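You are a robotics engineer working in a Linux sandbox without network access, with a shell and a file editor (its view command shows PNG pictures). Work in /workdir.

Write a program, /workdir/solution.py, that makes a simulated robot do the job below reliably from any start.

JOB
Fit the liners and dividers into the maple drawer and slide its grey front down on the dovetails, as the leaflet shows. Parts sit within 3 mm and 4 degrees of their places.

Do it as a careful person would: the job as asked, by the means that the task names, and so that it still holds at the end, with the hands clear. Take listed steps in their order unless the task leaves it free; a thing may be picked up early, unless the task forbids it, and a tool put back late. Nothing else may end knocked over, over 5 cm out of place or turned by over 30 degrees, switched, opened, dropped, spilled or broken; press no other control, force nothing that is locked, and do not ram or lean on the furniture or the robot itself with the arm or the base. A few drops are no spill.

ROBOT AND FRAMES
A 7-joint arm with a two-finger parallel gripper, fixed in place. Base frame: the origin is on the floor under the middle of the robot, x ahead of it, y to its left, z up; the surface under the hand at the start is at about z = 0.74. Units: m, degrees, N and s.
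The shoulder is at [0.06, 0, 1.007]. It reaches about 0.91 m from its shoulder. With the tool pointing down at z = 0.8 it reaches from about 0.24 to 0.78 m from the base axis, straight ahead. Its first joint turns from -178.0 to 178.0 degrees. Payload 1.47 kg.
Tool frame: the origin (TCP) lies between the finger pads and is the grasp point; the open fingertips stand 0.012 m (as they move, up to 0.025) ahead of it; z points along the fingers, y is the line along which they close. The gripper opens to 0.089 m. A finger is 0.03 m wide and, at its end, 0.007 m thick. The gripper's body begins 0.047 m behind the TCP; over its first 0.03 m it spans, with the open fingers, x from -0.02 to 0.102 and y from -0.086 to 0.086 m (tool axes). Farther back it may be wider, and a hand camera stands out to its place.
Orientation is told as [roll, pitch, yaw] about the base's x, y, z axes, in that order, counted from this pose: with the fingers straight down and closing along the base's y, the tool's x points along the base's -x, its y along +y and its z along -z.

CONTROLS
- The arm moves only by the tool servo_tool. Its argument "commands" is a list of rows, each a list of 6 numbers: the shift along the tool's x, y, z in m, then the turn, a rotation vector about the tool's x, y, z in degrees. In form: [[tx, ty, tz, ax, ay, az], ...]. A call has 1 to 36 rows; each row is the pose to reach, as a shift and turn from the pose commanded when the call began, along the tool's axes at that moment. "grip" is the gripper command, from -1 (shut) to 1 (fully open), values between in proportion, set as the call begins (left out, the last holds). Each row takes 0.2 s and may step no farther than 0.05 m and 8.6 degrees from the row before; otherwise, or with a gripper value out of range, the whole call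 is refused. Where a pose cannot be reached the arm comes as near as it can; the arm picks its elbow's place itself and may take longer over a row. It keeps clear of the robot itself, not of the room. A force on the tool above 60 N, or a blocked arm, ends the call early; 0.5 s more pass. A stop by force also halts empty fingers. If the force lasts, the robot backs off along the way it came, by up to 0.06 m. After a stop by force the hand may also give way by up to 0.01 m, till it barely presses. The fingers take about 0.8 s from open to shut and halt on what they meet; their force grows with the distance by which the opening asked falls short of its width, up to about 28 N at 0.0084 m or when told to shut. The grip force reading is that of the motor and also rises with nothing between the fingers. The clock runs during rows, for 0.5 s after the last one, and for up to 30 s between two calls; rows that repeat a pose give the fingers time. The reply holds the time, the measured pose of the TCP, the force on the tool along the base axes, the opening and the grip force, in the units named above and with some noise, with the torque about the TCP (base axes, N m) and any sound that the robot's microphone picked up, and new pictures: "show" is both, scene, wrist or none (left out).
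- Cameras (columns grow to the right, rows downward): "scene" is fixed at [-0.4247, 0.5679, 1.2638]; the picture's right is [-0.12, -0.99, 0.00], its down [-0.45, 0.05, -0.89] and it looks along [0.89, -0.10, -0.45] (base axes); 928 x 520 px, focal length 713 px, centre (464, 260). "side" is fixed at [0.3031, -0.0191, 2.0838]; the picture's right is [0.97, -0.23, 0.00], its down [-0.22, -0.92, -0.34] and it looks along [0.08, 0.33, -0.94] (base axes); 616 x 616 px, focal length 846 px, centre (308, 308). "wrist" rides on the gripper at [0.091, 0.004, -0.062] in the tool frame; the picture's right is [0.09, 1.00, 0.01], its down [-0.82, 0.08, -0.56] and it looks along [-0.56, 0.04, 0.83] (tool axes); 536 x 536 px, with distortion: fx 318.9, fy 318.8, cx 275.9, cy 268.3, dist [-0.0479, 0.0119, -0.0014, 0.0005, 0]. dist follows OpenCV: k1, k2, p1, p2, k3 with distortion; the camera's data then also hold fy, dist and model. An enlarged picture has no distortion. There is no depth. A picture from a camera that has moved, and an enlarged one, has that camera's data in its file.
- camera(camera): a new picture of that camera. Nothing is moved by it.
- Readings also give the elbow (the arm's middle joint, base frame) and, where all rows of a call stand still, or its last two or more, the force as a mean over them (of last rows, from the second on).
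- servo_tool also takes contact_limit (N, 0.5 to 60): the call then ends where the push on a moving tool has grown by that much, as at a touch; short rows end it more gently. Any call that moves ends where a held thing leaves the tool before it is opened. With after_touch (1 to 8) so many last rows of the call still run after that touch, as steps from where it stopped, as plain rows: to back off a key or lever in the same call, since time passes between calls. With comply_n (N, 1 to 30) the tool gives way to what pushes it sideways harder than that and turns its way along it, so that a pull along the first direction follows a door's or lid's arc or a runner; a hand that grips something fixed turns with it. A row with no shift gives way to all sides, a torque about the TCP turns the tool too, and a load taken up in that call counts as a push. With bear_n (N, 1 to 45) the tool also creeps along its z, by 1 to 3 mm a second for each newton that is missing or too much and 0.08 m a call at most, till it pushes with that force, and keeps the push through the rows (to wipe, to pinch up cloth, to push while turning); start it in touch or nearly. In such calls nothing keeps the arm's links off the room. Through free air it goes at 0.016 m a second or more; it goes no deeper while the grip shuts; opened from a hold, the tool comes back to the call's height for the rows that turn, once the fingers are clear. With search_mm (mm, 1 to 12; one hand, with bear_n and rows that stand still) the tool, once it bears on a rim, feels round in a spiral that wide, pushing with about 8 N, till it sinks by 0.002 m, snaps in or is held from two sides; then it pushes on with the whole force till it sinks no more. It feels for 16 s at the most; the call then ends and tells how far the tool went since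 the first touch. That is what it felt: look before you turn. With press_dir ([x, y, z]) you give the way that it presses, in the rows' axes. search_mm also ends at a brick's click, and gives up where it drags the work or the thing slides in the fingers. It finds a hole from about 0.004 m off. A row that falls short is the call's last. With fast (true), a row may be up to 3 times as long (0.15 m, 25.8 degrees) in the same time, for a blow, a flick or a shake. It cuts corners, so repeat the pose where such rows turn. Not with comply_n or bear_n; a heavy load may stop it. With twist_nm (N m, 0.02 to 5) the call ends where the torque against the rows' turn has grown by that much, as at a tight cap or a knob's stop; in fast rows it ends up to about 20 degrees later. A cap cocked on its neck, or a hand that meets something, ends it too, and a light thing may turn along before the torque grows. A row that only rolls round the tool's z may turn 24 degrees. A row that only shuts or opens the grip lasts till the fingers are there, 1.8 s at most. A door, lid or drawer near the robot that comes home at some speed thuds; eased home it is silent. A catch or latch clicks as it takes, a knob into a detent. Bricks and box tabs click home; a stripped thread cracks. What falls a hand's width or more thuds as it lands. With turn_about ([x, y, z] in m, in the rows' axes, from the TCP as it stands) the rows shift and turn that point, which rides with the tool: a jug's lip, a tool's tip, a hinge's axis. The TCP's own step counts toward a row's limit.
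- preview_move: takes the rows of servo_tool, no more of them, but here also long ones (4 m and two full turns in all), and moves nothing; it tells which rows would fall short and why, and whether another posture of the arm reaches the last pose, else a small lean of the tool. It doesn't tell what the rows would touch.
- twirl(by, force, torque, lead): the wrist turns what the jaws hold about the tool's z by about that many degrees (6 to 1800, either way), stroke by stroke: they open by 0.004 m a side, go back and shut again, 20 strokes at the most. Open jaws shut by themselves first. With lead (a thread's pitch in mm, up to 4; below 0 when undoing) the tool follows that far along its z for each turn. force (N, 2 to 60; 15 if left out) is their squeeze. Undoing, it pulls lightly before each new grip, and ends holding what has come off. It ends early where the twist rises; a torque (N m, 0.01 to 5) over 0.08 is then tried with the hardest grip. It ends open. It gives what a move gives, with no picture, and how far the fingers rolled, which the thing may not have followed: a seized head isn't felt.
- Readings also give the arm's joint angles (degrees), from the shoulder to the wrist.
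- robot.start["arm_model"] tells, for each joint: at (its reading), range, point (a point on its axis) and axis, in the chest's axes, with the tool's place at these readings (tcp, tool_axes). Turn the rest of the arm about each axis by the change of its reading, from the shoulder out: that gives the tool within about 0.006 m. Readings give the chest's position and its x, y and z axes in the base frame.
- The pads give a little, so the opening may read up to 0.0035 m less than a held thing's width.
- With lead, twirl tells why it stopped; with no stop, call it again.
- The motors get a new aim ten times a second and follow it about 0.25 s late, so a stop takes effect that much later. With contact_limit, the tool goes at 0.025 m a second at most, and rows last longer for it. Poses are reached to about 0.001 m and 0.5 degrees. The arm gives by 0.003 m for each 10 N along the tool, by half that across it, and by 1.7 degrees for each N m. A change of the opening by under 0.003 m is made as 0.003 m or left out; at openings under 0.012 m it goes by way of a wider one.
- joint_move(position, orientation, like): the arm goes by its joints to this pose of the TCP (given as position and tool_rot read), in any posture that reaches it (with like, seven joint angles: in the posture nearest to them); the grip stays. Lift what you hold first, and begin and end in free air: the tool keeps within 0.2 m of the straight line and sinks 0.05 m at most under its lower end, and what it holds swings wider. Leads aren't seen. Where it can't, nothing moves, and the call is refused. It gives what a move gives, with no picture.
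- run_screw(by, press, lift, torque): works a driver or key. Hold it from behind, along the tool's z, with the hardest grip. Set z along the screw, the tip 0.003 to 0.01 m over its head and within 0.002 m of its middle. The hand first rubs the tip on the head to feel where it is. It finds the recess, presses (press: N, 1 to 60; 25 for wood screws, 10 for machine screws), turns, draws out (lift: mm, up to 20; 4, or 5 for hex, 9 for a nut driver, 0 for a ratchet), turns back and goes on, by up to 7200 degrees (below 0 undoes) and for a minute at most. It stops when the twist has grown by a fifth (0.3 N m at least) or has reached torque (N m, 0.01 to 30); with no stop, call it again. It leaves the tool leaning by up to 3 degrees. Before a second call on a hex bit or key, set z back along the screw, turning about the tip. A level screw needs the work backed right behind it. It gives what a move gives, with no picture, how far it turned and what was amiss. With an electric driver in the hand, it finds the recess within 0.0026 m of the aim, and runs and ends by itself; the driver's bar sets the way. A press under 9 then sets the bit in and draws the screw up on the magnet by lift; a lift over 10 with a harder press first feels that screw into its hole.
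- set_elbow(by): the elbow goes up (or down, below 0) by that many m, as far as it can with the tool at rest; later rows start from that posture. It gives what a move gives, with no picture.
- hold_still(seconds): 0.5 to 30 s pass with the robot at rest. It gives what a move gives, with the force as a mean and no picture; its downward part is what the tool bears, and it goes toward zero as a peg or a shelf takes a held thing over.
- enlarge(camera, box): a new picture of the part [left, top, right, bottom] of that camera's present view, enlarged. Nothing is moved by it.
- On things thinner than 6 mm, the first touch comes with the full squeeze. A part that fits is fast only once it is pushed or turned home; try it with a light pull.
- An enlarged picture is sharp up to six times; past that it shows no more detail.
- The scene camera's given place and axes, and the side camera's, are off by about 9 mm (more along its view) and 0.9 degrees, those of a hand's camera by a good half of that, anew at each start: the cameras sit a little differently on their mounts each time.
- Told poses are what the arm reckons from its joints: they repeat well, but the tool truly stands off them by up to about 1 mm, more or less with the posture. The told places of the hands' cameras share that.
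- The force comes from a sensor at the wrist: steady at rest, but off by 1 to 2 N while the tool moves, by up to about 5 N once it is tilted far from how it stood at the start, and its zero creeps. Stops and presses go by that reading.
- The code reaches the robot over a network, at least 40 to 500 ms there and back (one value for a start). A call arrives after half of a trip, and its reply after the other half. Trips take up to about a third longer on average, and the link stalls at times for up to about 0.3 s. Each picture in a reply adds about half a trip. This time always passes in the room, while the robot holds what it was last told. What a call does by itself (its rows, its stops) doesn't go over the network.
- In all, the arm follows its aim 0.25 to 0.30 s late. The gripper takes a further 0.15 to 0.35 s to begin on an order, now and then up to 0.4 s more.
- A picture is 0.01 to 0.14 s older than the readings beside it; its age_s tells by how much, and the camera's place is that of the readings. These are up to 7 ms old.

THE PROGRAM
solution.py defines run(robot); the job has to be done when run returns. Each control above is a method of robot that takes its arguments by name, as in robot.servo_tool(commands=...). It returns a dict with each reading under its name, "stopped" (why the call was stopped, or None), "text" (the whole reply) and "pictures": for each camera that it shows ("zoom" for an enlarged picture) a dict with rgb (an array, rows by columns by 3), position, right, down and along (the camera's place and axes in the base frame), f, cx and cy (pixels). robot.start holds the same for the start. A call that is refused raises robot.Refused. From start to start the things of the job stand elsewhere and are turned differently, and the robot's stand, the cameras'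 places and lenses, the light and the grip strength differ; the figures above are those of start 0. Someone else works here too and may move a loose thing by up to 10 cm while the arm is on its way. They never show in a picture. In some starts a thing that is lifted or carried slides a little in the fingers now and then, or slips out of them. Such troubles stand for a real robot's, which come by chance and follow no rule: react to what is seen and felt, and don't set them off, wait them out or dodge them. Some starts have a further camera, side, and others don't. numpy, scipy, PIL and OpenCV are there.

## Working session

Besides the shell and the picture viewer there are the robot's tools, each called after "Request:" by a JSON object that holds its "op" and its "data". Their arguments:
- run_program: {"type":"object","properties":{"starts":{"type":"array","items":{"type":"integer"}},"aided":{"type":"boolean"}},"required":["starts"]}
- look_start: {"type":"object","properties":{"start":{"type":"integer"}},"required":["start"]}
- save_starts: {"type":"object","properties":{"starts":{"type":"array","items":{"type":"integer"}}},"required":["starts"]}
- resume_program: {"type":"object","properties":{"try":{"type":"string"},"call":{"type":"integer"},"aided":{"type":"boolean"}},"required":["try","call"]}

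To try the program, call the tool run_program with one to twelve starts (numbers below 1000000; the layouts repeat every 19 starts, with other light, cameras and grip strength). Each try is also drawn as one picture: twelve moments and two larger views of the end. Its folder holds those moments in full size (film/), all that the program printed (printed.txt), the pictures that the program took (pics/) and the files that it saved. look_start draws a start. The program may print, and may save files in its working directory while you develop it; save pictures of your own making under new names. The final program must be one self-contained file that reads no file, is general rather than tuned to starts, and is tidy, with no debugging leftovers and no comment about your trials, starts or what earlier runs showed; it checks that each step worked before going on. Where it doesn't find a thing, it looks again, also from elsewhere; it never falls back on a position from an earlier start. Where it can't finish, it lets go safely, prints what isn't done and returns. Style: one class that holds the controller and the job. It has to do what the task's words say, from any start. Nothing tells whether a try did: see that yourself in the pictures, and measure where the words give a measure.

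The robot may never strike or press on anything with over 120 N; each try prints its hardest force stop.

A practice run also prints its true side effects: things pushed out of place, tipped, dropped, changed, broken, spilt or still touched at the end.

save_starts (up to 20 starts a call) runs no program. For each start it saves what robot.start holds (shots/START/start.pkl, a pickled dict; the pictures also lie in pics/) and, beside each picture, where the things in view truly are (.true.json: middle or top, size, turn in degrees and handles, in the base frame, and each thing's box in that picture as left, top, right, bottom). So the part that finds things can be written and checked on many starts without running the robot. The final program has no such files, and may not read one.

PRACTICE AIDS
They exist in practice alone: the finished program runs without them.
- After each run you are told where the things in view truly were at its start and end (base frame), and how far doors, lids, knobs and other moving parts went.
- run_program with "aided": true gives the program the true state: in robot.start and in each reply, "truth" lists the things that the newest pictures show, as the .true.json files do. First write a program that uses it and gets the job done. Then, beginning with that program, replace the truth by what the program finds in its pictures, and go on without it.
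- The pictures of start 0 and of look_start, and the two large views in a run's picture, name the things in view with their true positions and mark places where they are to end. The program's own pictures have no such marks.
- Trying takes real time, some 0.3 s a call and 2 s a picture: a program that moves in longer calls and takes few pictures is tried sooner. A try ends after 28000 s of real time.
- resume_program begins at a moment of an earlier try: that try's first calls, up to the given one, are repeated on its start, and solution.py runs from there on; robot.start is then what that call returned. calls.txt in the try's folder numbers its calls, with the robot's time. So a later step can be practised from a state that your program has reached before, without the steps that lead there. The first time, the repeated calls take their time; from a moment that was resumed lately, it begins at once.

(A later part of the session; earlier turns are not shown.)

```bash
cd /workdir; ls; ls runs | tail -30; cat /tmp/g.sh; for s in 6 16 11; do echo == $s; bash /tmp/g.sh 026_start$s | cut -c1-200 | head -50; done
```

```text
cands.pkl
dev
dev_012
dev_015
dev_016
dev_017
dev_018
dev_020
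dev_021
dev_023
falls
final_021.py
final_023.py
hunts
log.txt
pics
runs
shots
solution.py
start0
states
synth
023_start81
023_start82
023_start83
023_start84
023_start85
023_start86
023_start87
023_start88
023_start89
023_start91
023_start92
023_start96
024_start82
024_start87
025_start0
025_start1
025_start11
025_start14
025_start16
025_start3
025_start6
025_start8
026_start0
026_start1
026_start11
026_start14
026_start16
026_start3
026_start6
026_start8
grep -v REFUSED /workdir/runs/$1/log.txt | grep -E "DROP|SETBACK|Stopped|examine|approach|nudge|clasp" | python3 -c "
import sys,re
out=[]
for l in sys.stdin:
    l=re.sub(r'-?\d+\.\d*(?=[^\[]*\])',lambda m:str(round(float(m.group()))),l); l=re.sub(r'\s+',' ',l).replace('[ ','[').replace(' ]',']').strip()
    if l.startswith('examine'):
        m=re.match(r'examine (\S+) \[(\S+ \S+ \S+).*call (\d+)',l); l='ex %s(%s)#%s'%m.groups() if float(m.group(1))>0.55 else '.'
    if l.startswith('SETBACK'): l='SB '+l[8:30]+'#'+l.split()[-1]
    if l.startswith('approach'): l=re.sub(r'\[.*\] call ','#',l)
    out.append(l)
print('; '.join(out)[:${2:-700}])"
== 6
DROP 0 side liner up call 55; SB it slipped out of the #55; ex 0.78(-22 40 -40)#92; approach 15 36 48 short 0.0 #98; approach 45 36 10 short 0.0 #118; clasp 0.0 9.574019990541409; SB the fingers did n
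== 16
DROP 0 side liner flat call 55; SB it slipped out of the #55; ex 0.6(-15 -208 -24)#91; .; ex 0.59(-15 -209 -23)#129; .; .; .; .; .; Stopped: too long.
== 11
DROP 2 end liner flat call 115; SB it slipped out of the #115; ex 0.76(-35 -49 -9)#151; approach 7 36 46 short 0.0 #157; approach 30 36 46 short 0.0 #177; approach 45 36 9 short 0.0 #197; Stopped: tes
```

```bash
cd /workdir/dev; wc -l p*.py; cat tail_bridge.py; cat p5_stray.py
```

```text
  271 p0_head.py
  166 p1_motion.py
  218 p2_vision.py
  237 p3_survey.py
  390 p4_job.py
  466 p5_stray.py
  101 p6_run.py
   22 pecks.py
 1871 total


def run(robot):
    spy = Spy(robot); j = spy.j = DrawerFitter(spy)
    rng = np.random.default_rng(int(robot.start['pictures']['wrist']['rgb'].sum()))
    todo = [int(rng.choice([0, 0, 2]))]; last = todo[0]; force = rng.choice(['up', 'flat'])
    insert, stands, choose, views = j.insert, j.stands, j.choose, j.views

    def dropper(part, seat):
        k = len(j.fitted())
        if k not in todo: return insert(part, seat)
        todo.clear()
        goal = j.shell @ inv(j.held); d = (goal - j.aim)[:3, 3] * (1, 1, 0)
        j.move(j.lifted(j.aim)); j.move(shift(*(d * rng.uniform(0.1, 1.0))) @ j.aim @ turn(z=rng.uniform(-25, 25)) @ turn(x=rng.choice([-20, 20])))
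        j.held = None; j.set_grip(40); j.rows([j.aim], grip=-1)
        j.last_seen = j.tool
        print('DROP', k, part.kind, force, 'call', spy.n)
        raise RuntimeError("it slipped out of the fingers")

    def plan(heights, part, middle, play=6):
        up, end, flat = stands(part); high = lambda L: [g for g in L if g[2, 3] > j.shell[2, 3]]
        for stages in ([[high(up)], [end, high(up)]] if force == 'up' else [[high(flat), end, up]]):
            for p in j.plans(heights, part.kind, middle, stages, play):
                print('PLAN', force, [(round(w), round(h[0, 3]), round(tilt(g @ h))) for g, h, w in p]); return p
        return DrawerFitter.plan_rescue(j, heights, part, middle, play)

    def stop(*a):
        if len(j.fitted()) > last: raise LookupError('test over')
        return choose(*a)

    def limit(*a):
        if spy.n > 230 + 45 * last: raise LookupError('too long')
        return views(*a)
    j.insert, j.plan_rescue, j.choose, j.views = dropper, plan, stop, limit
    j.run()
    builtins.print('END', spy.n, j.reply['time'], force, len(j.fitted()), 'of', last + 1)

    # Finding a part that has gone astray

    def place(self, part):
        """A part's pose, whether it is loose or fitted."""
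        return part.pose if part.seat is None else self.shell @ part.seat

    def cells(self, points):
        """Where points lie on a height map."""
        return (points[..., :2] - self.bench[:2, 3]) / MAP_CELL + MAP_SIZE / 2

    def above(self, heights, points):
        """How far points lie above a height map."""
        x, y = np.moveaxis((self.cells(points) + 0.5).astype(int).clip(0, MAP_SIZE - 1), -1, 0)
        return points[..., 2] - heights[y, x]

    def slot(self, part):
        """The frame on the floor of a part's slot, in the middle of its rack."""
        boards = [other.home for other in self.parts if other.kind in BOARDS]
        mates = sorted((inv(part.home) @ boards)[:, :2, 3], key=lambda mate: abs(mate[1]))
        middle = np.median([x for x, _ in mates[:4]])
        return part.home @ shift(middle, 0, -2 * self.half(part.kind)[2])

    def relief(self):
        """A height map of the table, the shell, the racks and the parts whose places are known."""
        handle = self.place(self.parts[-1]) @ shift(0, *(self.scale * np.array(HANDLE[1:])))
        blocks = [(self.shell, block) for block in SHELL_BLOCKS]
        blocks.append((handle, (0, HANDLE[0], 0, 8, 5)))
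        for part in self.parts:
            slot, (length, thickness, _) = self.slot(part), SIZES[part.kind]
            blocks += [(slot, block) for block in RACK_BLOCKS.get(part.kind, RACK_BLOCKS["board"])]
            if not part.astray:
                blocks.append((self.place(part), (0, length / 2, 0, thickness / 2, 0)))
        tops = []
        for frame, (x0, x1, y0, y1, z) in blocks:
            corners = self.scale * np.array([(x0, y0, z), (x1, y0, z), (x1, y1, z), (x0, y1, z)])
            tops += [apply(frame, corners * (u, v, 1)) for u, v in product((1, -1), repeat=2)]
        table = self.shell[2, 3] - SHELL_HEIGHT * self.scale
        heights = np.full((MAP_SIZE, MAP_SIZE), table, np.float32)
        for top in sorted(tops, key=lambda top: top[0, 2]):
            cv2.fillConvexPoly(heights, np.round(self.cells(top)).astype(np.int32), top[0, 2])
        return heights

    def horizon(self, heights, eye):
        """The map of the lowest heights that are in sight of a place and clear of known things."""
        heights = cv2.dilate(heights, np.ones((3, 3))) + 2
        lowest = heights
        for share in np.arange(0.01, 0.3, 0.01):
            matrix = np.c_[(1 - share) * np.eye(2), share * self.cells(eye)]
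            nearer = cv2.warpAffine(heights, matrix, heights.shape, flags=cv2.WARP_INVERSE_MAP)
            lowest = np.maximum(lowest, (nearer - share * eye[2]) / (1 - share))
        return lowest.astype(np.float32)

    def known_edges(self, shot):
        """The pieces of edge that the shell and the parts in known places may show in a shot."""
        parts = [(part.kind, self.place(part)) for part in self.parts if not part.astray]
        bodies = [(self.shell, prism(rim_edges(), HEIGHT + SUNK))]
        bodies += [(pose, prism(outline(kind), SIZES[kind][2])) for kind, pose in parts]
        pieces = np.concatenate([apply(pose, chop(edges, 16, 0) * self.scale)
                                 for pose, edges in bodies])
        return pieces[~self.screened(shot, pieces.mean(axis=1), parts, -1)]

    @staticmethod
    def straight_edges(shot):
        """The ends of the clear straight edges in a picture, the longest first."""
        layers = cv2.split((255 * (np.nan_to_num(shot.image) / 255) ** 0.6).astype(np.uint8))
        detector = cv2.createLineSegmentDetector(cv2.LSD_REFINE_STD, 0.8, 0.8, 0.8)
        found = [detector.detect(layer)[0] for layer in layers[::2]]
        found = [lines.reshape(-1, 2, 2) for lines in found if lines is not None]
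        ends = np.concatenate([[np.eye(2)]] + found)
        along = ends[:, 1:] - ends[:, :1]
        length = norm(along[:, 0], axis=1)
        spots = ends[:, :1] + np.linspace(0, 1, 9)[:, None] * along
        across = 2 * along[..., ::-1] * (1, -1) / length[:, None, None]
        left, right = (cv2.remap(shot.image, np.float32(spots + side), None, cv2.INTER_LINEAR) + 20
                       for side in (across, -across))
        contrast = np.abs(np.log(left.mean(axis=1) / right.mean(axis=1))).max(axis=1)
        x, y = ends.mean(axis=1).astype(int).clip(0, shot.size - 1).T
        clear = shot.valid[y, x] & (contrast > CONTRAST) & (length > 7)
        return ends[clear][np.argsort(-length[clear])]

    def sketch(self, shot, heights):
        """Adds to a shot what it can see, its straight edges, and the distance to unknown ones."""
        shot.camera = shot.told @ self.correction
        shot.horizon = self.horizon(heights, shot.camera[:3, 3])
        finite = np.uint8(np.isfinite(shot.image[..., 0]))
        shot.valid = cv2.erode(finite, np.ones((7, 7)), borderValue=0) > 0
        ends = self.straight_edges(shot)
        known = pixels(shot, apply(inv(shot.camera), self.known_edges(shot)))
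        pixel = (shot.camera[2, 3] - self.shell[2, 3]) / shot.focal[0]
        found, shot.known = np.zeros((2, DIRECTIONS, *shot.valid.shape), np.uint8)
        for layers, lines, width in ((found, ends, 1), (shot.known, known, int(2 / pixel) + 1)):
            for (a, b), k in product(lines, (0, 1)):
                layer = layers[int(heading(b - a) % 180 * DIRECTIONS / 180 + k) % DIRECTIONS]
                cv2.line(layer, *np.round([a, b]).astype(int).tolist(), 1, width)
        shot.gaps = np.float16([pixel * cv2.distanceTransform(layer, cv2.DIST_L2, 3).clip(0, 99)
                                for layer in np.uint8(found <= shot.known)])
        shot.lines = rays_through(shot, ends[:400]) @ shot.camera[:3, :3].T

    def support(self, shots, pieces, blur, facing=lambda eye: 1.0):
        """In what share of the sketched shots each piece of edge shows, and in what it should."""
        middle, along = pieces.mean(axis=-2), unit(pieces[..., 1, :] - pieces[..., 0, :])
        total, count = 0.0, 0.0
        for shot in shots:
            eye, ends = shot.camera[:3, 3], pixels(shot, apply(inv(shot.camera), pieces))
            x, y = np.moveaxis((ends.mean(axis=-2) + 0.5).astype(int).clip(0, shot.size - 1), -1, 0)
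            angle = heading(np.moveaxis(ends[..., 1, :] - ends[..., 0, :], -1, 0))
            spot = np.round(angle * DIRECTIONS / 180).astype(int) % DIRECTIONS, y, x
            broadside = np.minimum(3 * (1 - (along * unit(middle - eye)).sum(axis=-1) ** 2), 1)
            in_sight = self.above(shot.horizon, middle) > 0
            due = facing(eye) * broadside * in_sight * (1 - 0.7 * shot.known[spot])
            closeness = np.exp(-0.5 * (np.float32(shot.gaps[spot]) / blur) ** 2)
            total = total + due * shot.valid[y, x] * closeness
            count = count + due * np.maximum(shot.valid[y, x], 0.2)
        return total / len(shots), count / len(shots)

    def strange_lines(self, shots, longest):
        """Straight edges in space that belong to nothing known, the clearest first."""
        lines, span = [np.empty((0, 2, 3))], SHELL_HEIGHT + 5 + self.headroom
        for a, b in combinations(shots, 2):
            eye, normals = a.camera[:3, 3], np.cross(b.lines[:, 0], b.lines[:, 1])
            depth = (normals @ (b.camera[:3, 3] - eye)) / (a.lines @ normals.T + 1e-12)
            ends = eye + np.moveaxis(depth, 2, 0)[..., None] * a.lines
            length = norm(ends[:, :, 1] - ends[:, :, 0], axis=-1)
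            sight = ends.mean(axis=2) - b.camera[:3, 3]
            between = (np.cross(b.lines[:, :1], sight) * np.cross(sight, b.lines[:, 1:])).sum(-1)
            low = (np.abs(ends[..., 2] - self.shell[2, 3]) < span).all(axis=-1)
            lines.append(ends[(between > 0) & low & (length > 20) & (length < longest + 5)])
        lines = np.concatenate(lines)
        lines = lines[self.off_leaflet(lines.mean(axis=1)) > 3]
        along = lines[:, 1:] - lines[:, :1]
        points = lines[:, :1] + np.linspace(0, 1, 7)[:, None] * along
        total, count = self.support(shots, np.stack([points[:, :-1], points[:, 1:]], axis=2), 0.8)
        scores = total.sum(axis=1) / (count.sum(axis=1) + 2) * norm(along[:, 0], axis=1) ** 0.1
        return lines[best_apart(scores, lines.mean(axis=1), 6, 60)]

    def evidence(self, shots, kind, poses, pieces, blur):
        """The support for pieces of a part's edges at each pose of its middle, and their places."""
        middle = pieces.mean(axis=1)
        outward = np.sign(middle) * (np.abs(middle) > self.half(kind) - 0.01)
        turns, places = poses[:, :3, :3], poses[:, None, :3, 3]

        def facing(eye):
            """An edge between two faces that are both in sight counts for less."""
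            faces = (((eye - places) @ turns - middle) * outward > 0).sum(axis=-1)
            return np.array([0, 1, 0.4])[faces]

        placed = pieces.reshape(-1, 3) @ turns.transpose(0, 2, 1) + places
        placed = placed.reshape(len(poses), -1, 2, 3)
        return *self.support(shots, placed, blur, facing), placed.mean(axis=2)

    def rate(self, shots, heights, kind, poses, blur):
        """How well the shots bear out all four sides of a part, for each pose of its middle."""
        pieces, half = wire_frame(kind) * self.scale, self.half(kind)
        total, count, points = self.evidence(shots, kind, poses, pieces, blur)
        rims = np.transpose([way * pieces[..., axis].mean(axis=1) > half[axis] - 0.01
                             for axis, way in product((0, 2), (1, -1))])
        rims = rims / rims.sum(axis=0)
        shares = (total @ rims + 0.05) / (count @ rims + 0.1)
        clear = self.above(heights, points)
        buried = ((clear < -3) | (self.off_leaflet(points) < -4)).mean(axis=1)
        afloat = np.clip(clear.min(axis=1) - 6, 0, 20)
        return np.exp(np.log(shares).mean(axis=1)) - 2 * buried - 0.02 * afloat

    def polish(self, shots, heights, kind, pose, blurs):
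        """Improves a pose of a part's middle, round by round.  Gives its rating and the pose."""
        rng, length = np.random.default_rng(0), SIZES[kind][0]
        spread = np.diag([length / 40, 0.6, 0.6, 2, 80 / length, 80 / length]) ** 2 * blurs[0] ** 2
        for blur in blurs:
            steps = rng.multivariate_normal(np.zeros(6), spread, 100)
            poses = pose @ np.array([twist(step) for step in steps])
            best = steps[np.argsort(-self.rate(shots, heights, kind, poses, blur))[:12]]
            pose, spread = pose @ twist(best.mean(axis=0)), (spread + best.T @ best / len(best)) / 2
        return self.rate(shots, heights, kind, pose[None], blurs[-1])[0], pose

    def poses_along(self, kind, a, b):
        """Poses of a part's middle at which one of its long edges runs through two points."""
        (x, y, z), length = self.half(kind), norm(b - a)
        slope = np.degrees(np.arcsin((a - b)[2] / length))
        frame = shift(*(a + b) / 2) @ turn(z=heading(b - a)) @ turn(y=slope)
        rolls = [turn(x=roll) @ shift(0, side, z) for roll in range(0, 360, 6) for side in (y, -y)]
        slides = np.linspace(-1, 1, 3 + int((2 * x - length) / 25)) * (x - length / 2)
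        return np.concatenate([frame @ shift(slide) @ rolls for slide in slides])

    def spot(self, shots, kind):
        """The likeliest poses of a stray part's middle, with their ratings, the best first."""
        heights = self.relief()
        for shot in shots:
            self.sketch(shot, heights)
        heights, guesses = cv2.erode(heights, np.ones((5, 5))), []
        for a, b in self.strange_lines(shots, 2 * self.half(kind)[0]):
            poses = self.poses_along(kind, a, b)
            scores = self.rate(shots, heights, kind, poses, 2.0)
            guesses.append((scores.max(), poses[scores.argmax()]))
        rough, fine = np.geomspace(2.5, 0.8, 12), np.geomspace(2, 0.8, 20)
        guesses = [self.polish(shots, heights, kind, pose, rough)
                   for _, pose in ranked(guesses)[:20]]
        quarters = (0, 90) if kind == "short divider" else (0,)
        guesses += [self.polish(shots, heights, kind, pose @ turn(y=quarter), fine)
                    for _, pose in ranked(guesses)[:3] for quarter in quarters]
        return ranked(guesses)

    def right_way_up(self, shots, kind, pose):
        """The pose of a divider's middle, turned over if its notches show on the wrong edge."""
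        if kind not in NOTCHES:
            return pose
        places, edge = NOTCHES[kind]
        _, y, z = self.half(kind) * (1, 1, edge)
        cuts = self.scale * np.add.outer(places, (-GROOVE / 2, GROOVE / 2)).ravel()
        cheek = [(y, 0), (y, z), (-y, z), (-y, 0)]
        lines = np.concatenate([sides(cheek, x)[:3, :, [2, 0, 1]] for x in cuts])
        poses = np.array([pose, pose @ turn(x=180)])
        total, count, _ = self.evidence(shots, kind, poses, chop(lines, 12, 1), 1.0)
        print(' way up', (total - 0.4 * count).sum(axis=1))  # DBG
        return poses[(total - 0.4 * count).sum(axis=1).argmax()]

    def examine(self, kind, pose):
        """Looks closely from all round at a part with its middle here.  Gives rating and pose."""
        shots = self.views(level(pose), AROUND, (self.half(kind)[0] + 25, 50))[1::2]
        score, pose = (self.spot(shots, kind) + [(0.0, pose)])[0]
        print(' examine', round(score, 2), untwist(inv(self.bench) @ pose), 'call', self.robot.n)  # DBG
        return score, self.right_way_up(shots, kind, pose)

    def hunt(self, kind):
        """Searches outward from where a part was last.  Yields likely poses of its middle."""
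        first, doubtful = (inv(self.bench) @ self.last_seen)[:2, 3], []
        others = product((-90, 90), range(-450, 451, 180))
        for x, y in [first] + sorted(others, key=lambda spot: norm(spot - first)):
            guesses = self.spot(self.views(self.bench @ shift(x, y, -20), AROUND, (125, 125)), kind)
            guesses = [guess for guess in guesses if guess[0] > 0.45]
            places = np.array([pose[:3, 3] for _, pose in guesses])
            for k in best_apart(np.array([score for score, _ in guesses]), places, 40, 2):
                print(' guess', (round(x), round(y)), round(guesses[k][0], 2), untwist(inv(self.bench) @ guesses[k][1]))  # DBG
                score, pose = self.examine(kind, guesses[k][1])
                if score > 0.65:
                    yield pose
                elif score > 0.56:
                    doubtful.append((score, pose))
        if doubtful:
            yield ranked(doubtful)[0][1]

    # Standing a stray part up again

    def free_slots(self, part):
        """The empty slots in which the hand has room, the nearest to a part's own first."""
        slots = [self.slot(other) for other in self.parts
                 if other.kind in BOARDS and (other is part or other.seat is not None)]
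        loose = [other.pose for other in self.parts if other is not part and other.seat is None]
        slots = [slot for slot in slots if not self.crowded(slot)
                 and all(abs((inv(slot) @ pose)[1, 3]) > 15 for pose in loose)]
        return sorted(slots, key=lambda slot: norm((slot - part.home)[:3, 3]))

    def bridges(self, part):
        """Frames across the shell's corners, in which a board that is due next may rest."""
        if part.kind not in BOARDS or part.kind != self.steps_left()[0][0]:
            return []
        corners = self.scale * np.array(rectangle(SHELL_X - 34, SHELL_Y - 34))
        frames = [self.shell @ shift(x, y) @ turn(z=way + 45 * np.sign(x * y))
                  for (x, y), way in product(corners, (90, -90))]
        return [frame for frame in frames
                if self.off_leaflet(apply(frame, lattice(135, 25))).min() > 0]

    def stands(self, part):
        """Poses of a part's middle at which it can be set down: upright, on its end, and flat."""
        x, y, z = self.half(part.kind)
        short, bridges = part.kind == "short divider", self.bridges(part)
        posts, post_height = ((0,), 0) if short else ((-62, 62), POST)
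        slots = [slot @ turn(z=way) for slot in self.free_slots(part)[:4]
                 for way in range(0, 360, 45 if short else 180)]
        beds = [slot @ shift(z=post_height * self.scale) for slot in slots]
        beds += [bridge @ shift(slide) for bridge in bridges for slide in (-25, 25)]
        upright = [floor @ shift(z=z) @ turn(x=tip) for floor in slots + bridges
                   for tip in ((0,) if part.kind in NOTCHES else (0, 180))]
        on_end = [slot @ shift(at * self.scale, 0, x) @ turn(y=tip)
                  for slot, at, tip in product(slots, posts, (90, -90))]
        flat = [bed @ shift(z=y) @ turn(x=tip) for bed in beds for tip in (90, -90)]
        return upright, on_end, flat

    def has_room(self, heights, tool, opening):
        """Whether the hand, opened this far, is clear of all that is known on its way to a pose."""
        points = hand(round(opening))
        return all(self.above(heights, apply(tool @ shift(z=-back), points)).min() > 0
                   for back in (0, BACK / 2, BACK))

    def in_reach(self, tool):
        """Whether the arm can come down to a pose in one easy posture."""
        poses = tool, shift(z=60) @ tool @ shift(z=-BACK), self.overhead(tool, HIGH)
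        joints, awkward = zip(*(self.posture(pose) for pose in poses))
        return (max(awkward) < 40 and awkward[0] < 15 and np.ptp(joints, axis=0).max() < 130
                and all(self.leaflet_gap(pose) > 0 for pose in poses))

    def hold_costs(self, kind, spots, facing):
        """How poor a hold is at each spot on a part: too little pad on it, or the hand's body."""
        pad = list(product(np.arange(-14, 15, 2.0), [0], np.arange(-14, 22.1, 1.5)))
        touching = (np.abs(spots[:, None] + apply(facing, pad)) < self.half(kind)).all(axis=2)
        costs = 1000 / (3.0 * touching.sum(axis=1) + 1)
        wood = (wire_frame(kind).reshape(-1, 3) * self.scale - spots[:, None]) @ facing[:3, :3]
        for low, high in np.array(BODY_BOXES):
            costs += 100 * ((wood > low - 8) & (wood < high + 8)).all(axis=2).any(axis=1)
        return costs

    def holds(self, heights, kind, middle, play):
        """Yields ways to take a part here: cost, the tool's pose on its middle, and the width held.

        The fingers must have room when they are open by play more than that width.
        """
        frames = turn(), turn(x=90), turn(y=90) @ turn(x=90)
        for frame, angle, way in product(frames, range(0, 360, 15), (0, 180)):
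            facing = frame @ turn(y=angle) @ turn(z=way)
            (x, y, z), lean = np.abs(self.half(kind) @ frame[:3, :3]), tilt(middle @ facing)
            if 2 * y > 60 or lean > 56 or not self.in_reach(middle @ facing):
                continue
            for along in np.linspace(-x, x, 7 + int(x / 10)):
                tips = apply(frame, [(along, 0, deep) for deep in np.arange(-z - 12, z + 12)])
                spots = tips - 22 * facing[:3, 2]
                costs = self.hold_costs(kind, spots, facing) + (along / 25) ** 2 + (lean / 25) ** 2
                for k in np.argsort(costs)[:np.sum(costs < 35)]:
                    hold = shift(*spots[k]) @ facing
                    if self.has_room(heights, middle @ hold, 2 * y + play):
                        yield costs[k], hold, 2 * y
                        break

    def transfers(self, heights, kind, middle, goals, play):
        """Yields where a part can be carried, with hold and width: easy and low goals first."""
        options = [(cost + (tilt(goal @ hold) / 25) ** 2 + goal[2, 3] / 5, k, hold, width)
                   for cost, hold, width in self.holds(heights, kind, middle, play)
                   for k, goal in enumerate(goals) if tilt(goal @ hold) < 80]
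        served = set()
        for _, k, hold, width in sorted(options, key=lambda option: option[0]):
            if (k not in served and self.has_room(heights, shift(z=-4) @ goals[k] @ hold, width + 8)
                    and self.in_reach(goals[k] @ hold) and self.in_reach(middle @ hold)):
                served.add(k)
                yield goals[k], hold, width

    def plans(self, heights, kind, middle, stages, play=6):
        """Yields lists of transfers that take a part to a goal of each stage in turn."""
        for first in islice(self.transfers(heights, kind, middle, stages[0], play), 12):
            for rest in self.plans(heights, kind, first[0], stages[1:]) if stages[1:] else [[]]:
                yield [first] + rest

    def plan_rescue(self, heights, part, middle, play=6):
        """The fewest transfers that stand a part upright, or none at all."""
        upright, on_end, flat = self.stands(part)
        for stages in [upright], [on_end, upright], [flat, upright], [flat, on_end, upright]:
            for plan in self.plans(heights, part.kind, middle, stages, play):
                return plan
        return []

    def drags(self, heights, kind, middle):
        """Yields the shifts that are open to a fallen part, short and edgewise ones first."""
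        wood = apply(middle, wire_frame(kind) * self.scale)
        ground = cv2.erode(heights, np.ones((7, 7)))
        lowest = min(self.above(ground, wood).min(), 0) - 3
        bounds = np.maximum(np.abs(apply(inv(self.bench), middle[:3, 3])) + 1, (110, 350, 0))
        ways = [(level(middle) @ turn(z=way))[:3, 0] for way in range(0, 360, 45)]
        drags = [length * way for length in (20, 45, 75, 110) for way in ways]
        drags.sort(key=lambda drag: norm(drag) + 150 * abs(unit(drag) @ middle[:3, 1]))
        for drag in drags:
            swept = np.array([wood + share * drag for share in np.linspace(0, 1, 20)])
            end = apply(inv(self.bench), middle[:3, 3] + drag)
            if (self.above(ground, swept).min() > lowest and (np.abs(end) < bounds).all()
                    and self.off_leaflet(wood + drag).min() > 0):
                yield drag

    def touchdown(self, heights, kind, middle, drag):
        """A pose of the shut fingers on a part, near its middle, with room all along a shift."""
        wood = apply(middle, list(product(*(np.linspace(-h, h, int(h)) for h in self.half(kind)))))
        frame = shift(*middle[:3, 3]) @ turn(z=heading(drag))
        rolls = [turn(z=roll) @ TOOL_DOWN for roll in (0, 180, 90, 270)]
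        rolls = [roll for roll in rolls if self.in_reach(shift(z=FINGERTIP) @ frame @ roll)]
        spots = sorted(product(range(0, 81, 8), range(-21, 22, 3)), key=norm)
        for spot, roll in product(spots, rolls):
            tool = frame @ shift(*spot) @ roll
            x, y, z = apply(inv(tool), wood).T
            under = z[(np.abs(x) < 11) & (np.abs(y) < 3)]
            if len(under):
                tool = tool @ shift(z=under.min() + 2 - FINGERTIP)
                path = [shift(*(share * drag)) @ tool for share in np.linspace(0, 1, 9)]
                if (all(self.has_room(heights, pose, 0) for pose in path)
                        and self.in_reach(tool) and self.in_reach(path[-1])):
                    return tool
        return None

    def nudge(self, heights, part, middle):
        """Draws a part to where the fingers can get round it.  Tells whether it found a way."""
        for drag in self.drags(heights, part.kind, middle):
            tool = self.touchdown(heights, part.kind, middle, drag)
            if tool is not None and self.plan_rescue(heights, part, shift(*drag) @ middle):
                break
        else:
            return False
        print(' nudge', (drag @ self.bench[:3, :3])[:2].round(), 'call', self.robot.n)  # DBG
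        self.travel(shift(z=40) @ tool, HIGH, grip=-0.97)
        zero, strokes = self.poise(self.aim), int(norm(drag) / 15)
        stroke = shift(*(drag / strokes))
        for _ in range(strokes):
            if not (self.lower(tool[2, 3] - 6, zero, 4, 1.5)
                    and self.move(stroke @ self.aim, step=3, rest=0, contact_limit=8)):
                break
        self.last_seen = self.tool
        self.move(shift(z=50) @ self.aim)
        return True

    def reach_for(self, heights, tool, width):
        """Takes the open fingers round a fallen part.  Where they are stopped, they draw back."""
        play = next((gap for gap in (36, 20, 12) if self.has_room(heights, tool, width + gap)), 6)
        back = tool @ shift(z=-BACK)
        self.travel(shift(z=40) @ back, HIGH, grip=grip(width + play))
        if self.move(back, step=4, rest=0, contact_limit=8):
            zero = self.poise(back)
            for _ in range(5):
                if (self.move(tool, step=2.5, rest=0, contact_limit=3)
                        or norm((self.feel(self.aim) - zero)[:3]) > 1.5):
                    break
        print(' approach', round(tilt(tool)), play, round(width), 'short', round(norm((self.aim - tool)[:3, 3]), 1), self.joints, 'call', self.robot.n)  # DBG
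        if norm((self.aim - tool)[:3, 3]) > 4:
            self.move(self.aim @ shift(z=-BACK))
            return False
        if not np.allclose(self.aim, tool):
            self.feel(self.aim @ shift(z=-1.5))
        return True

    def carry(self, kind, middle, goal):
        """Carries the held part from one pose of its middle to another, or else back."""
        wood = wire_frame(kind) * self.scale
        height = max(norm(apply(self.held, wood), axis=-1).max() + 70, LOW + 20)
        self.move(shift(z=55) @ self.aim, step=4)
        try:
            self.set_down(goal, height)
            middle = goal
        finally:
            if self.held is not None:
                self.set_down(middle, height)
            self.headroom = max(apply(middle, wood)[..., 2].max() - self.shell[2, 3] - 50, 0.0)
            self.rise(HIGH)

    def stand_up(self, part, middle):
        """Stands a fallen part upright, or draws it into the open.  Tells whether it could."""
        heights = cv2.dilate(self.relief(), np.ones((3, 3))) + 0.5
        plan = (self.plan_rescue(heights, part, middle)
                or self.plan_rescue(heights, part, middle, play=-2))
        for goal, hold, width in plan:
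            if not self.reach_for(heights, middle @ hold, width):
                break
            self.clasp(middle, width, SIZES[part.kind])
            self.carry(part.kind, middle, goal)
            middle = goal
            if goal is plan[-1][0]:
                part.pose = level(goal) @ shift(z=self.half(part.kind)[2])
                return True
        return self.nudge(heights, part, middle)

    def retrieve(self, part):
        """Finds a part that has gone astray and, if it has fallen, stands it up again.

        The fingers can't span the front when it lies flat, so that is only looked for in its rack.
        """
        for _ in range(6):
            if self.locate(part):
                return
            if part.kind != "front":
                self.set_grip(THICK)
                if not any(self.stand_up(part, middle) for middle in self.hunt(part.kind)):
                    break
                self.watch_shell()
        raise LookupError(f"the {part.kind} has fallen and could not be stood up again")
```

```bash
cd /workdir/dev; cat p0_head.py p1_motion.py
```

```text
"""Fits the liners and dividers into the drawer shell and slides its front on.

The hand camera is calibrated on the shell's rim.  It then finds the racked parts, which are told
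apart by their grooves.  Each part is lowered into its seat by feel and checked by sight.  A part
that has slipped or was moved is searched for and stood up again.

Lengths are in mm and angles in degrees.  A pose is a 4 x 4 matrix.  A part's frame lies in the
middle of its top edge, x along it and z up.  The shell's frame lies in the middle of its rim,
with y toward its back.  All of the kit shares one scale, which is measured.
"""
from contextlib import suppress
from functools import cache
from itertools import combinations, islice, product
from types import SimpleNamespace

import cv2
import numpy as np
from numpy.linalg import inv, norm
from scipy.ndimage import gaussian_filter1d
from scipy.optimize import least_squares, linear_sum_assignment
from scipy.spatial.transform import Rotation
from scipy.special import expit

# About how high the bench is.  It only guides the first look.
TABLE = 740.0

# The kit at scale 1.
SHELL_X, SHELL_Y, SHELL_HEIGHT, WALL = 129.85, 119.25, 61.5, 11.2
RACK, POST = 6.0, 17.0  # Heights of a rack's plate, and of the posts on it.
INNER_X, INNER_Y = SHELL_X - WALL, SHELL_Y - WALL
THICK, HEIGHT, SUNK = 9.5, 48.0, 3.5
GROOVE, GROOVE_DEPTH, ROW, LANE = 10.5, 3.0, 50.1, 56.85
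SIZES = {
    "side liner": (214.6, THICK, HEIGHT),
    "end liner": (216.2, THICK, HEIGHT),
    "long divider": (200.6, THICK, HEIGHT),
    "cross divider": (221.6, THICK, HEIGHT),
    "short divider": (52.0, THICK, HEIGHT),
    "front": (293.0, 18.0, 101.3),
}
HANDLE = (25.0, -30.5, -50.6)  # Half its length, and its y and z on the front.
LEAFLET = (134.0, 420.0, 265.0)  # Depth from its foot to its ridge, width and height.
BOARDS = 2 * ["side liner"] + 2 * ["end liner"] + 3 * ["long divider"] + ["cross divider"]
# Where a divider's notches may be, either way round, and whether in its top (1) or bottom (-1).
NOTCHES = {"long divider": ((-ROW, ROW), 1), "cross divider": ((-LANE, 0, LANE), -1)}

# The shell and the racks as blocks that are mirrored in x and y: from and to x, from and to y, top.
SHELL_BLOCKS = ((0, SHELL_X, 0, SHELL_Y, -HEIGHT - SUNK), (INNER_X, SHELL_X, 0, SHELL_Y, 0),
                (0, SHELL_X, INNER_Y, SHELL_Y, 0), (SHELL_X, SHELL_X + 4, 0, 100, -22))
RACK_BLOCKS = {
    "board": ((0, 96, 0, 19.5, 0), (69.5, 84.5, 6, 19.5, POST)),
    "short divider": ((0, 160, 0, 30, 0), (0, 160, 6, 16, 16)),
    "front": ((0, 96, 0, 30, 0), (69.5, 84.5, 10, 23, POST)),
}
# Height maps, and the number of directions and least contrast of a picture's straight edges.
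MAP_SIZE, MAP_CELL = 800, 1.5
DIRECTIONS, CONTRAST = 18, 0.14

# The leaflet's steps: the kind of part, and its x, y and heading in the shell.
STEPS = (
    ("side liner", THICK / 2 - INNER_X, 0, -90), ("side liner", INNER_X - THICK / 2, 0, 90),
    ("end liner", 0, THICK / 2 - INNER_Y, 0), ("end liner", 0, INNER_Y - THICK / 2, 180),
    ("long divider", -LANE, 0, 90), ("long divider", 0, 0, 90), ("long divider", LANE, 0, 90),
    ("cross divider", 0, ROW, 0),
    ("short divider", -1.5 * LANE, 0, 0), ("short divider", -0.5 * LANE, -ROW, 0),
    ("short divider", 0.5 * LANE, 0, 0), ("short divider", 1.5 * LANE, -ROW, 0),
    ("front", 0, -SHELL_Y - 9.6, 0),
)

# The hand.
TOOL_DOWN = np.diag([-1.0, 1.0, -1.0, 1.0])
FINGERTIP, FULL_OPENING = 25.0, 88.7
# Half width, thickness, top and bottom of the boxes that enclose a finger.
FINGER_BOXES = ((16, 7, -17, 25), (9, 14, -17, 17), (15, 19, -50, -15), (9, 55, -50, -28))
# Low and high corners of the boxes that enclose the body with the camera, and the wrist.
BODY_BOXES = (((-22, -64, -95), (115, 64, -47)), ((-58, -50, -290), (58, 50, -77)))
# Carrying heights above the rim, and how far the fingers draw back from a hold.
LOW, HIGH, BACK = 140.0, 290.0, 38.0
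SPARE = 15.0  # The least gap to the leaflet.
# Views round the shell: the camera's bearing, its place (outward, across, up) and its lean.
CIRCLE = ((0, 90, 0, 440, 5), (125, 90, 0, 290, 0), (85, 10, 0, 290, 30), (45, 95, 20, 270, 0),
          (0, 60, 0, 210, 12), (-45, 95, -20, 270, 0), (-85, 10, 0, 290, 30), (-125, 90, 0, 290, 0))
# The camera's places round a stray part.
AROUND = ((60, 70, 240), (-60, 70, 240), (-60, -70, 240), (60, -70, 240))


def shift(x=0.0, y=0.0, z=0.0):
    pose = np.eye(4)
    pose[:3, 3] = x, y, z
    return pose


def turn(x=0.0, y=0.0, z=0.0):
    """The pose of a rotation vector."""
    pose = np.eye(4)
    pose[:3, :3] = cv2.Rodrigues(np.radians([x, y, z], dtype=float))[0]
    return pose


def twist(six):
    """The pose of a shift and a rotation vector."""
    return shift(*six[:3]) @ turn(*six[3:6])


def untwist(pose):
    """The shift and rotation vector of a pose."""
    return np.r_[pose[:3, 3], Rotation.from_matrix(pose[:3, :3]).as_rotvec(degrees=True)]


def apply(pose, points):
    return np.asarray(points, float) @ pose[:3, :3].T + pose[:3, 3]


def unit(vectors):
    return vectors / norm(vectors, axis=-1, keepdims=True)


def heading(vector):
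    return np.degrees(np.arctan2(vector[1], vector[0]))


def wrap(angle):
    return (angle + 180.0) % 360.0 - 180.0


def level(pose):
    """The same place and heading, without any lean."""
    return shift(*pose[:3, 3]) @ turn(z=heading(pose[:3, 0]))


def tilt(tool):
    """How far a tool pose leans from pointing straight down."""
    return np.degrees(np.arccos(np.clip(-tool[2, 2], -1, 1)))


def plumb(tool):
    """A tool pose turned the shortest way to point straight down."""
    axis = np.cross(tool[2, :3], [0, 0, 1])
    return tool @ turn(*(axis * tilt(tool) / max(norm(axis), 1e-9)))


def grip(opening):
    """The gripper command for an opening."""
    return float(2 * opening / FULL_OPENING - 1)


def sides(corners, z=0.0):
    """The edges of a polygon, as pairs of points.  Wood lies to the left of an edge."""
    points = np.c_[np.array(corners, float), np.full(len(corners), z)]
    return np.stack([points, np.roll(points, -1, axis=0)], axis=1)


def rectangle(x, y):
    return [(-x, -y), (x, -y), (x, y), (-x, y)]


def lattice(x, y):
    """Points spread over a rectangle."""
    return np.array([(u * x, v * y, 0.0) for u, v in product(np.linspace(-1, 1, 7), repeat=2)])


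def rim_edges():
    return np.concatenate([sides(rectangle(SHELL_X, SHELL_Y)),
                           sides(rectangle(INNER_X, INNER_Y)[::-1])])


def outline(kind):
    """The edges of a part's top.  A liner's grooves face +y; a long divider's notch is at +x."""
    x, y = SIZES[kind][0] / 2, SIZES[kind][1] / 2

    def grooves(places, face):
        floor = face - np.sign(face) * GROOVE_DEPTH
        return [(at + side * GROOVE / 2, depth) for at in places
                for side, depth in ((-1, face), (-1, floor), (1, floor), (1, face))]

    if kind == "long divider":
        near, far = ROW - GROOVE / 2, ROW + GROOVE / 2
        body = ([(-x, -y)] + grooves((-ROW, 0), -y) + [(near, -y), (near, y)]
                + grooves((-ROW, 0), y)[::-1] + [(-x, y)])
        return np.concatenate([sides(body), sides([(far, -y), (x, -y), (x, y), (far, y)])])
    places = {"side liner": (-ROW, 0, ROW), "end liner": (-LANE, 0, LANE)}.get(kind, ())
    return sides([(-x, -y), (x, -y), (x, y)] + grooves(places, y)[::-1] + [(-x, y)])


def prism(edges, height):
    """All edges of a body that has this outline on top."""
    foot = edges - (0, 0, height)
    return np.concatenate([edges, foot, np.stack([edges[:, 0], foot[:, 0]], axis=1)])


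def inner_lines(edges):
    """Lines on the plain wood beside the long edges."""
    along = edges[:, 1] - edges[:, 0]
    length = norm(along, axis=1, keepdims=True)
    inward, trim = np.cross([0, 0, THICK / 2], along / length), 3 * along / length
    lines = np.stack([edges[:, 0] + inward + trim, edges[:, 1] + inward - trim], axis=1)
    return lines[length[:, 0] > 20]


def chop(edges, longest, margin):
    """Edges cut into short pieces that stay clear of the corners."""
    pieces = []
    for a, b in edges:
        length = norm(b - a)
        trim = min(margin / length, 0.25)
        stops = np.linspace(trim, 1 - trim, int(np.ceil(length / longest)) + 1)
        points = a + stops[:, None] * (b - a)
        pieces.append(np.stack([points[:-1], points[1:]], axis=1))
    return np.concatenate(pieces)


@cache
def wire_frame(kind):
    """Pieces of a part's edges, about its middle."""
    x, y, z = np.array(SIZES[kind]) / 2
    edges = [((-x, v * y, w * z), (x, v * y, w * z)) for v, w in product((1, -1), repeat=2)]
    ends = np.concatenate([sides(rectangle(y, z), end)[..., [2, 0, 1]] for end in (x, -x)])
    return np.concatenate([chop(np.array(edges), x / 5 + 8, 0), chop(ends, 16, 0)])


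@cache
def hand(opening):
    """Points that fill the hand, in the tool's frame.  The fingers draw back as they open."""
    back = 55 - np.sqrt(55 ** 2 - (opening / 2 - 8.5) ** 2)
    boxes = [(low, high, 8 + (high[2] - low[2]) / 10) for low, high in BODY_BOXES]
    boxes += [((-x, side * opening / 2, top - back), (x, side * (opening / 2 + y), tip - back), 8)
              for x, y, top, tip in FINGER_BOXES for side in (1, -1)]
    grids = ([np.linspace(a, b, int(abs(b - a) / gap + 1.99)) for a, b in zip(low, high)]
             for low, high, gap in boxes)
    return np.array([point for grid in grids for point in product(*grid)])


def ranked(options):
    """Tuples that begin with a score, the highest first."""
    return sorted(options, key=lambda option: -option[0])


def best_apart(scores, places, gap, count):
    """The indices of the best scores whose places lie a gap apart."""
    order, chosen = np.argsort(-scores), []
    while len(order) and len(chosen) < count:
        chosen.append(order[0])
        order = order[norm(places[order] - places[order[0]], axis=1) > gap]
    return chosen


def pixels(shot, points):
    """Where points in the camera's frame lie in its picture."""
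    depth = np.maximum(points[..., 2], 1e-3)
    x, y = np.clip(points[..., 0] / depth, -2, 2), np.clip(points[..., 1] / depth, -2, 2)
    k1, k2, p1, p2, k3 = shot.dist
    r2 = np.minimum(x * x + y * y, 3.0)
    gain = 1 + r2 * (k1 + r2 * (k2 + r2 * k3))
    u = x * gain + 2 * p1 * x * y + p2 * (r2 + 2 * x * x)
    v = y * gain + p1 * (r2 + 2 * y * y) + 2 * p2 * x * y
    return np.stack([u, v], axis=-1) * shot.focal + shot.centre


def rays_through(shot, spots):
    """The rays, in the camera's frame, through spots of its picture."""
    flat = ((spots - shot.centre) / shot.focal).reshape(-1, 1, 2)
    flat = cv2.undistortPoints(flat, np.eye(3), shot.dist).reshape(spots.shape)
    return np.concatenate([flat, np.ones_like(flat[..., :1])], axis=-1)


def ray_hits(origin, rays, low, high, longest=np.inf):
    """Which rays pass through a box that lies along the axes."""
    rays = np.where(np.abs(rays) < 1e-9, 1e-9, rays)
    a, b = (np.asarray(low) - origin) / rays, (np.asarray(high) - origin) / rays
    enter, leave = np.minimum(a, b).max(axis=-1), np.maximum(a, b).min(axis=-1)
    return (enter < leave) & (leave > 0) & (enter < longest)


class DrawerFitter:
    """The controller and the job."""

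    def __init__(self, robot):
        self.robot = robot
        self.arm = {key: np.array(value) for key, value in robot.start["arm_model"].items()}
        self.chest = np.eye(4)
        self.chest[:3, :3] = np.transpose(robot.start["chest axes"])
        self.chest[:3, 3] = 1000 * np.array(robot.start["chest position"])
        self.read(robot.start)
        self.aim = self.tool
        # The hand camera's told seat on the tool, and how its true seat differs.
        self.lens = self.describe(robot.start["pictures"]["wrist"])
        self.mounts = [inv(self.tool) @ self.lens.told]
        self.mount = self.mounts[0]
        self.correction = np.eye(4)
        self.calibrated = False
        # The kit.  The headroom is what a board that stands on its end adds to its height.
        self.scale, self.headroom = 1.0, 0.0
        self.shell = self.bench = self.leaflet = self.last_seen = None
        self.parts = []
        # The held part's pose in the tool's frame, its width between the fingers, and its size.
        self.held = self.width = self.size = None

    # Moving

    def read(self, reply):
        """Takes the readings from a reply."""
        self.reply = reply
        self.tool = shift(*(1000 * np.array(reply["position"])))
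        self.tool[:3, :3] = Rotation.from_euler("xyz", reply["tool_rot"], degrees=True).as_matrix()
        self.tool = self.tool @ TOOL_DOWN
        self.joints = np.array(reply["joint angles"])
        self.opening = 1000 * reply["opening"]
        self.wrench = np.r_[reply.get("mean force", reply["contact_force"]), reply["ft_torque"]]

    def forward(self, joints):
        """The tool's pose at these joint angles, and how it changes with each of them."""
        pose, points, axes = self.chest, [], []
        for point, axis, angle in zip(1000 * self.arm["point"], self.arm["axis"],
                                      joints - self.arm["at"]):
            points.append(apply(pose, point))
            axes.append(pose[:3, :3] @ axis)
            pose = pose @ shift(*point) @ turn(*(axis * angle)) @ shift(*-point)
        tool = shift(*(1000 * self.arm["tcp"]))
        tool[:3, :3] = self.arm["tool_axes"].T
        pose = pose @ tool
        return pose, np.c_[np.radians(np.cross(axes, pose[:3, 3] - points)), axes].T

    def posture(self, pose):
        """Elbow-up joint angles for a pose, and how awkward they are (over 100: unusable)."""
        shoulder = apply(self.chest, 1000 * self.arm["point"][0])
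        bearing = heading(apply(pose, [0, 0, -250]) - shoulder)
        roll = wrap(bearing - heading(pose[:3, 1]) - 90)
        low, high = self.arm["range"][:, 0] + 3, self.arm["range"][:, 1] - 3
        joints, free = np.array([bearing, 10, 0, 100, 0, 70, roll]), [0, 1, 3, 4, 5, 6]
        for _ in range(25):
            reached, jacobian = self.forward(joints)
            miss = np.r_[pose[:3, 3] - reached[:3, 3], untwist(pose @ inv(reached))[3:]]
            if np.abs(miss).max() < 0.05:
                break
            step = np.linalg.lstsq(jacobian[:, free], miss, rcond=1e-3)[0]
            joints[free] += step * min(1.0, 25 / np.abs(step).max())
        joints[6] = wrap(joints[6])
        beyond = np.abs(joints - np.clip(joints, low, high)).max()
        folded, stretched = max(0, joints[3] - 140), max(0, 45 - joints[3])
        awkward = (folded / 2.5) ** 2 + (stretched / 3) ** 2 + (abs(joints[6]) / 90) ** 4
        awkward += (max(0, 15 - joints[5]) / 2) ** 2 + (abs(joints[4]) / 80) ** 4
        return joints, awkward + 200 * (beyond > 0) + 200 * (np.abs(miss).max() > 0.5)

    def rows(self, poses, rest=1, **options):
        """Servos through poses and notes the commanded one.  Tells whether the tool got there."""
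        commands = [untwist(inv(self.aim) @ pose) / [1000, 1000, 1000, 1, 1, 1] for pose in poses]
        commands = [row.tolist() for row in commands + commands[-1:] * rest]
        self.read(self.robot.servo_tool(commands=commands, **options))
        arrived = not self.reply["stopped"] and "out of reach" not in self.reply["text"]
        if arrived:
            self.aim = poses[-1]
        elif "row's line" in (self.reply["stopped"] or ""):
            line = [a @ twist(untwist(inv(a) @ b) * k / 20)
                    for a, b in zip([self.aim] + poses, poses) for k in range(21)]
            self.aim = min(line, key=lambda pose: norm((pose - self.tool)[:3, 3]))
        else:
            self.aim = self.tool
        self.check_hold()
        return arrived

    def check_hold(self):
        if self.held is not None and self.opening < self.width / 2:
            self.held, self.last_seen = None, self.tool
            raise RuntimeError("it slipped out of the fingers")

    def move(self, *poses, step=30.0, **options):
        """Goes in straight lines through poses, by at most step in a row."""
        path = [self.aim]
        for pose in poses:
            begin = path[-1]
            six = untwist(inv(begin) @ pose)
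            count = int(max(norm(six[:3]) / step, norm(six[3:]) / 7) + 0.999)
            path += [begin @ twist(six * k / count) for k in range(1, count + 1)]
        return all(self.rows(path[k:k + 30], **options) for k in range(1, len(path), 30))

    def route(self, goal):
        """The stops of a swing to a pose.  It bends inward if its arc comes near the leaflet."""
        if self.leaflet is None:
            return [goal]

        def gaps(stops):
            ends = [self.joints] + [self.posture(stop)[0] for stop in stops]
            return [self.leaflet_gap(self.forward(joints)[0])
                    for a, b in zip(ends, ends[1:]) for joints in np.linspace(a, b, 15)]

        direct = gaps([goal])
        wanted = min(50, direct[0], direct[-1]) - 5
        midway = self.forward((self.joints + self.posture(goal)[0]) / 2)[0]
        inward = -unit(np.r_[midway[:2, 3], 0])
        routes = [[goal]] + [[shift(*(by * inward)) @ midway, goal] for by in (50, 100, 150)]
        return max(routes, key=lambda stops: min(*gaps(stops), wanted))

    def swing(self, goal):
        """Goes through free air by the joints, into the elbow-up posture."""
        for pose in self.route(goal):
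            angles = Rotation.from_matrix((pose @ TOOL_DOWN)[:3, :3]).as_euler("xyz", degrees=True)
            try:
                self.read(self.robot.joint_move(position=(pose[:3, 3] / 1000).tolist(),
                                                orientation=angles.tolist(),
                                                like=self.posture(pose)[0].tolist()))
            except self.robot.Refused:
                return False
            self.aim = self.tool if self.reply["stopped"] else pose
            self.check_hold()
            if self.reply["stopped"]:
                return False
        return True

        self.rows([self.aim], grip=grip(opening))

    def easiest(self, poses):
        """Of several tool poses, the one that the arm takes most easily from where it is."""
        def effort(pose):
            joints, awkward = self.posture(pose)
            return awkward + np.abs(joints - self.joints).max() / 60
        return min(poses, key=effort)

    def viewpoint(self, place, bearing, lean=0.0):
        """The tool pose with the camera at a place, standing out toward a bearing."""
        pose = turn(z=bearing + 180) @ TOOL_DOWN @ turn(y=lean)
        return shift(*(place - apply(pose, self.mount[:3, 3]))) @ pose

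    def off_leaflet(self, points):
        """How far points lie off the leaflet, which stands like a tent.  Its ends are less sure."""
        x, y, z = np.moveaxis(apply(inv(self.leaflet), points), -1, 0)
        depth, width, height = LEAFLET
        return np.max([z * depth / height - x, (np.abs(y) - width / 2) / 3, z - height], axis=0)

    def leaflet_gap(self, pose):
        """How far the hand and what it holds would stay off the leaflet."""
        points = hand(20)
        if self.held is not None:
            corners = np.multiply(list(product(np.linspace(-0.5, 0.5, 9), [0], [0, -1])), self.size)
            points = np.r_[points, apply(self.held, corners)]
        return self.off_leaflet(apply(pose, points)).min()
```

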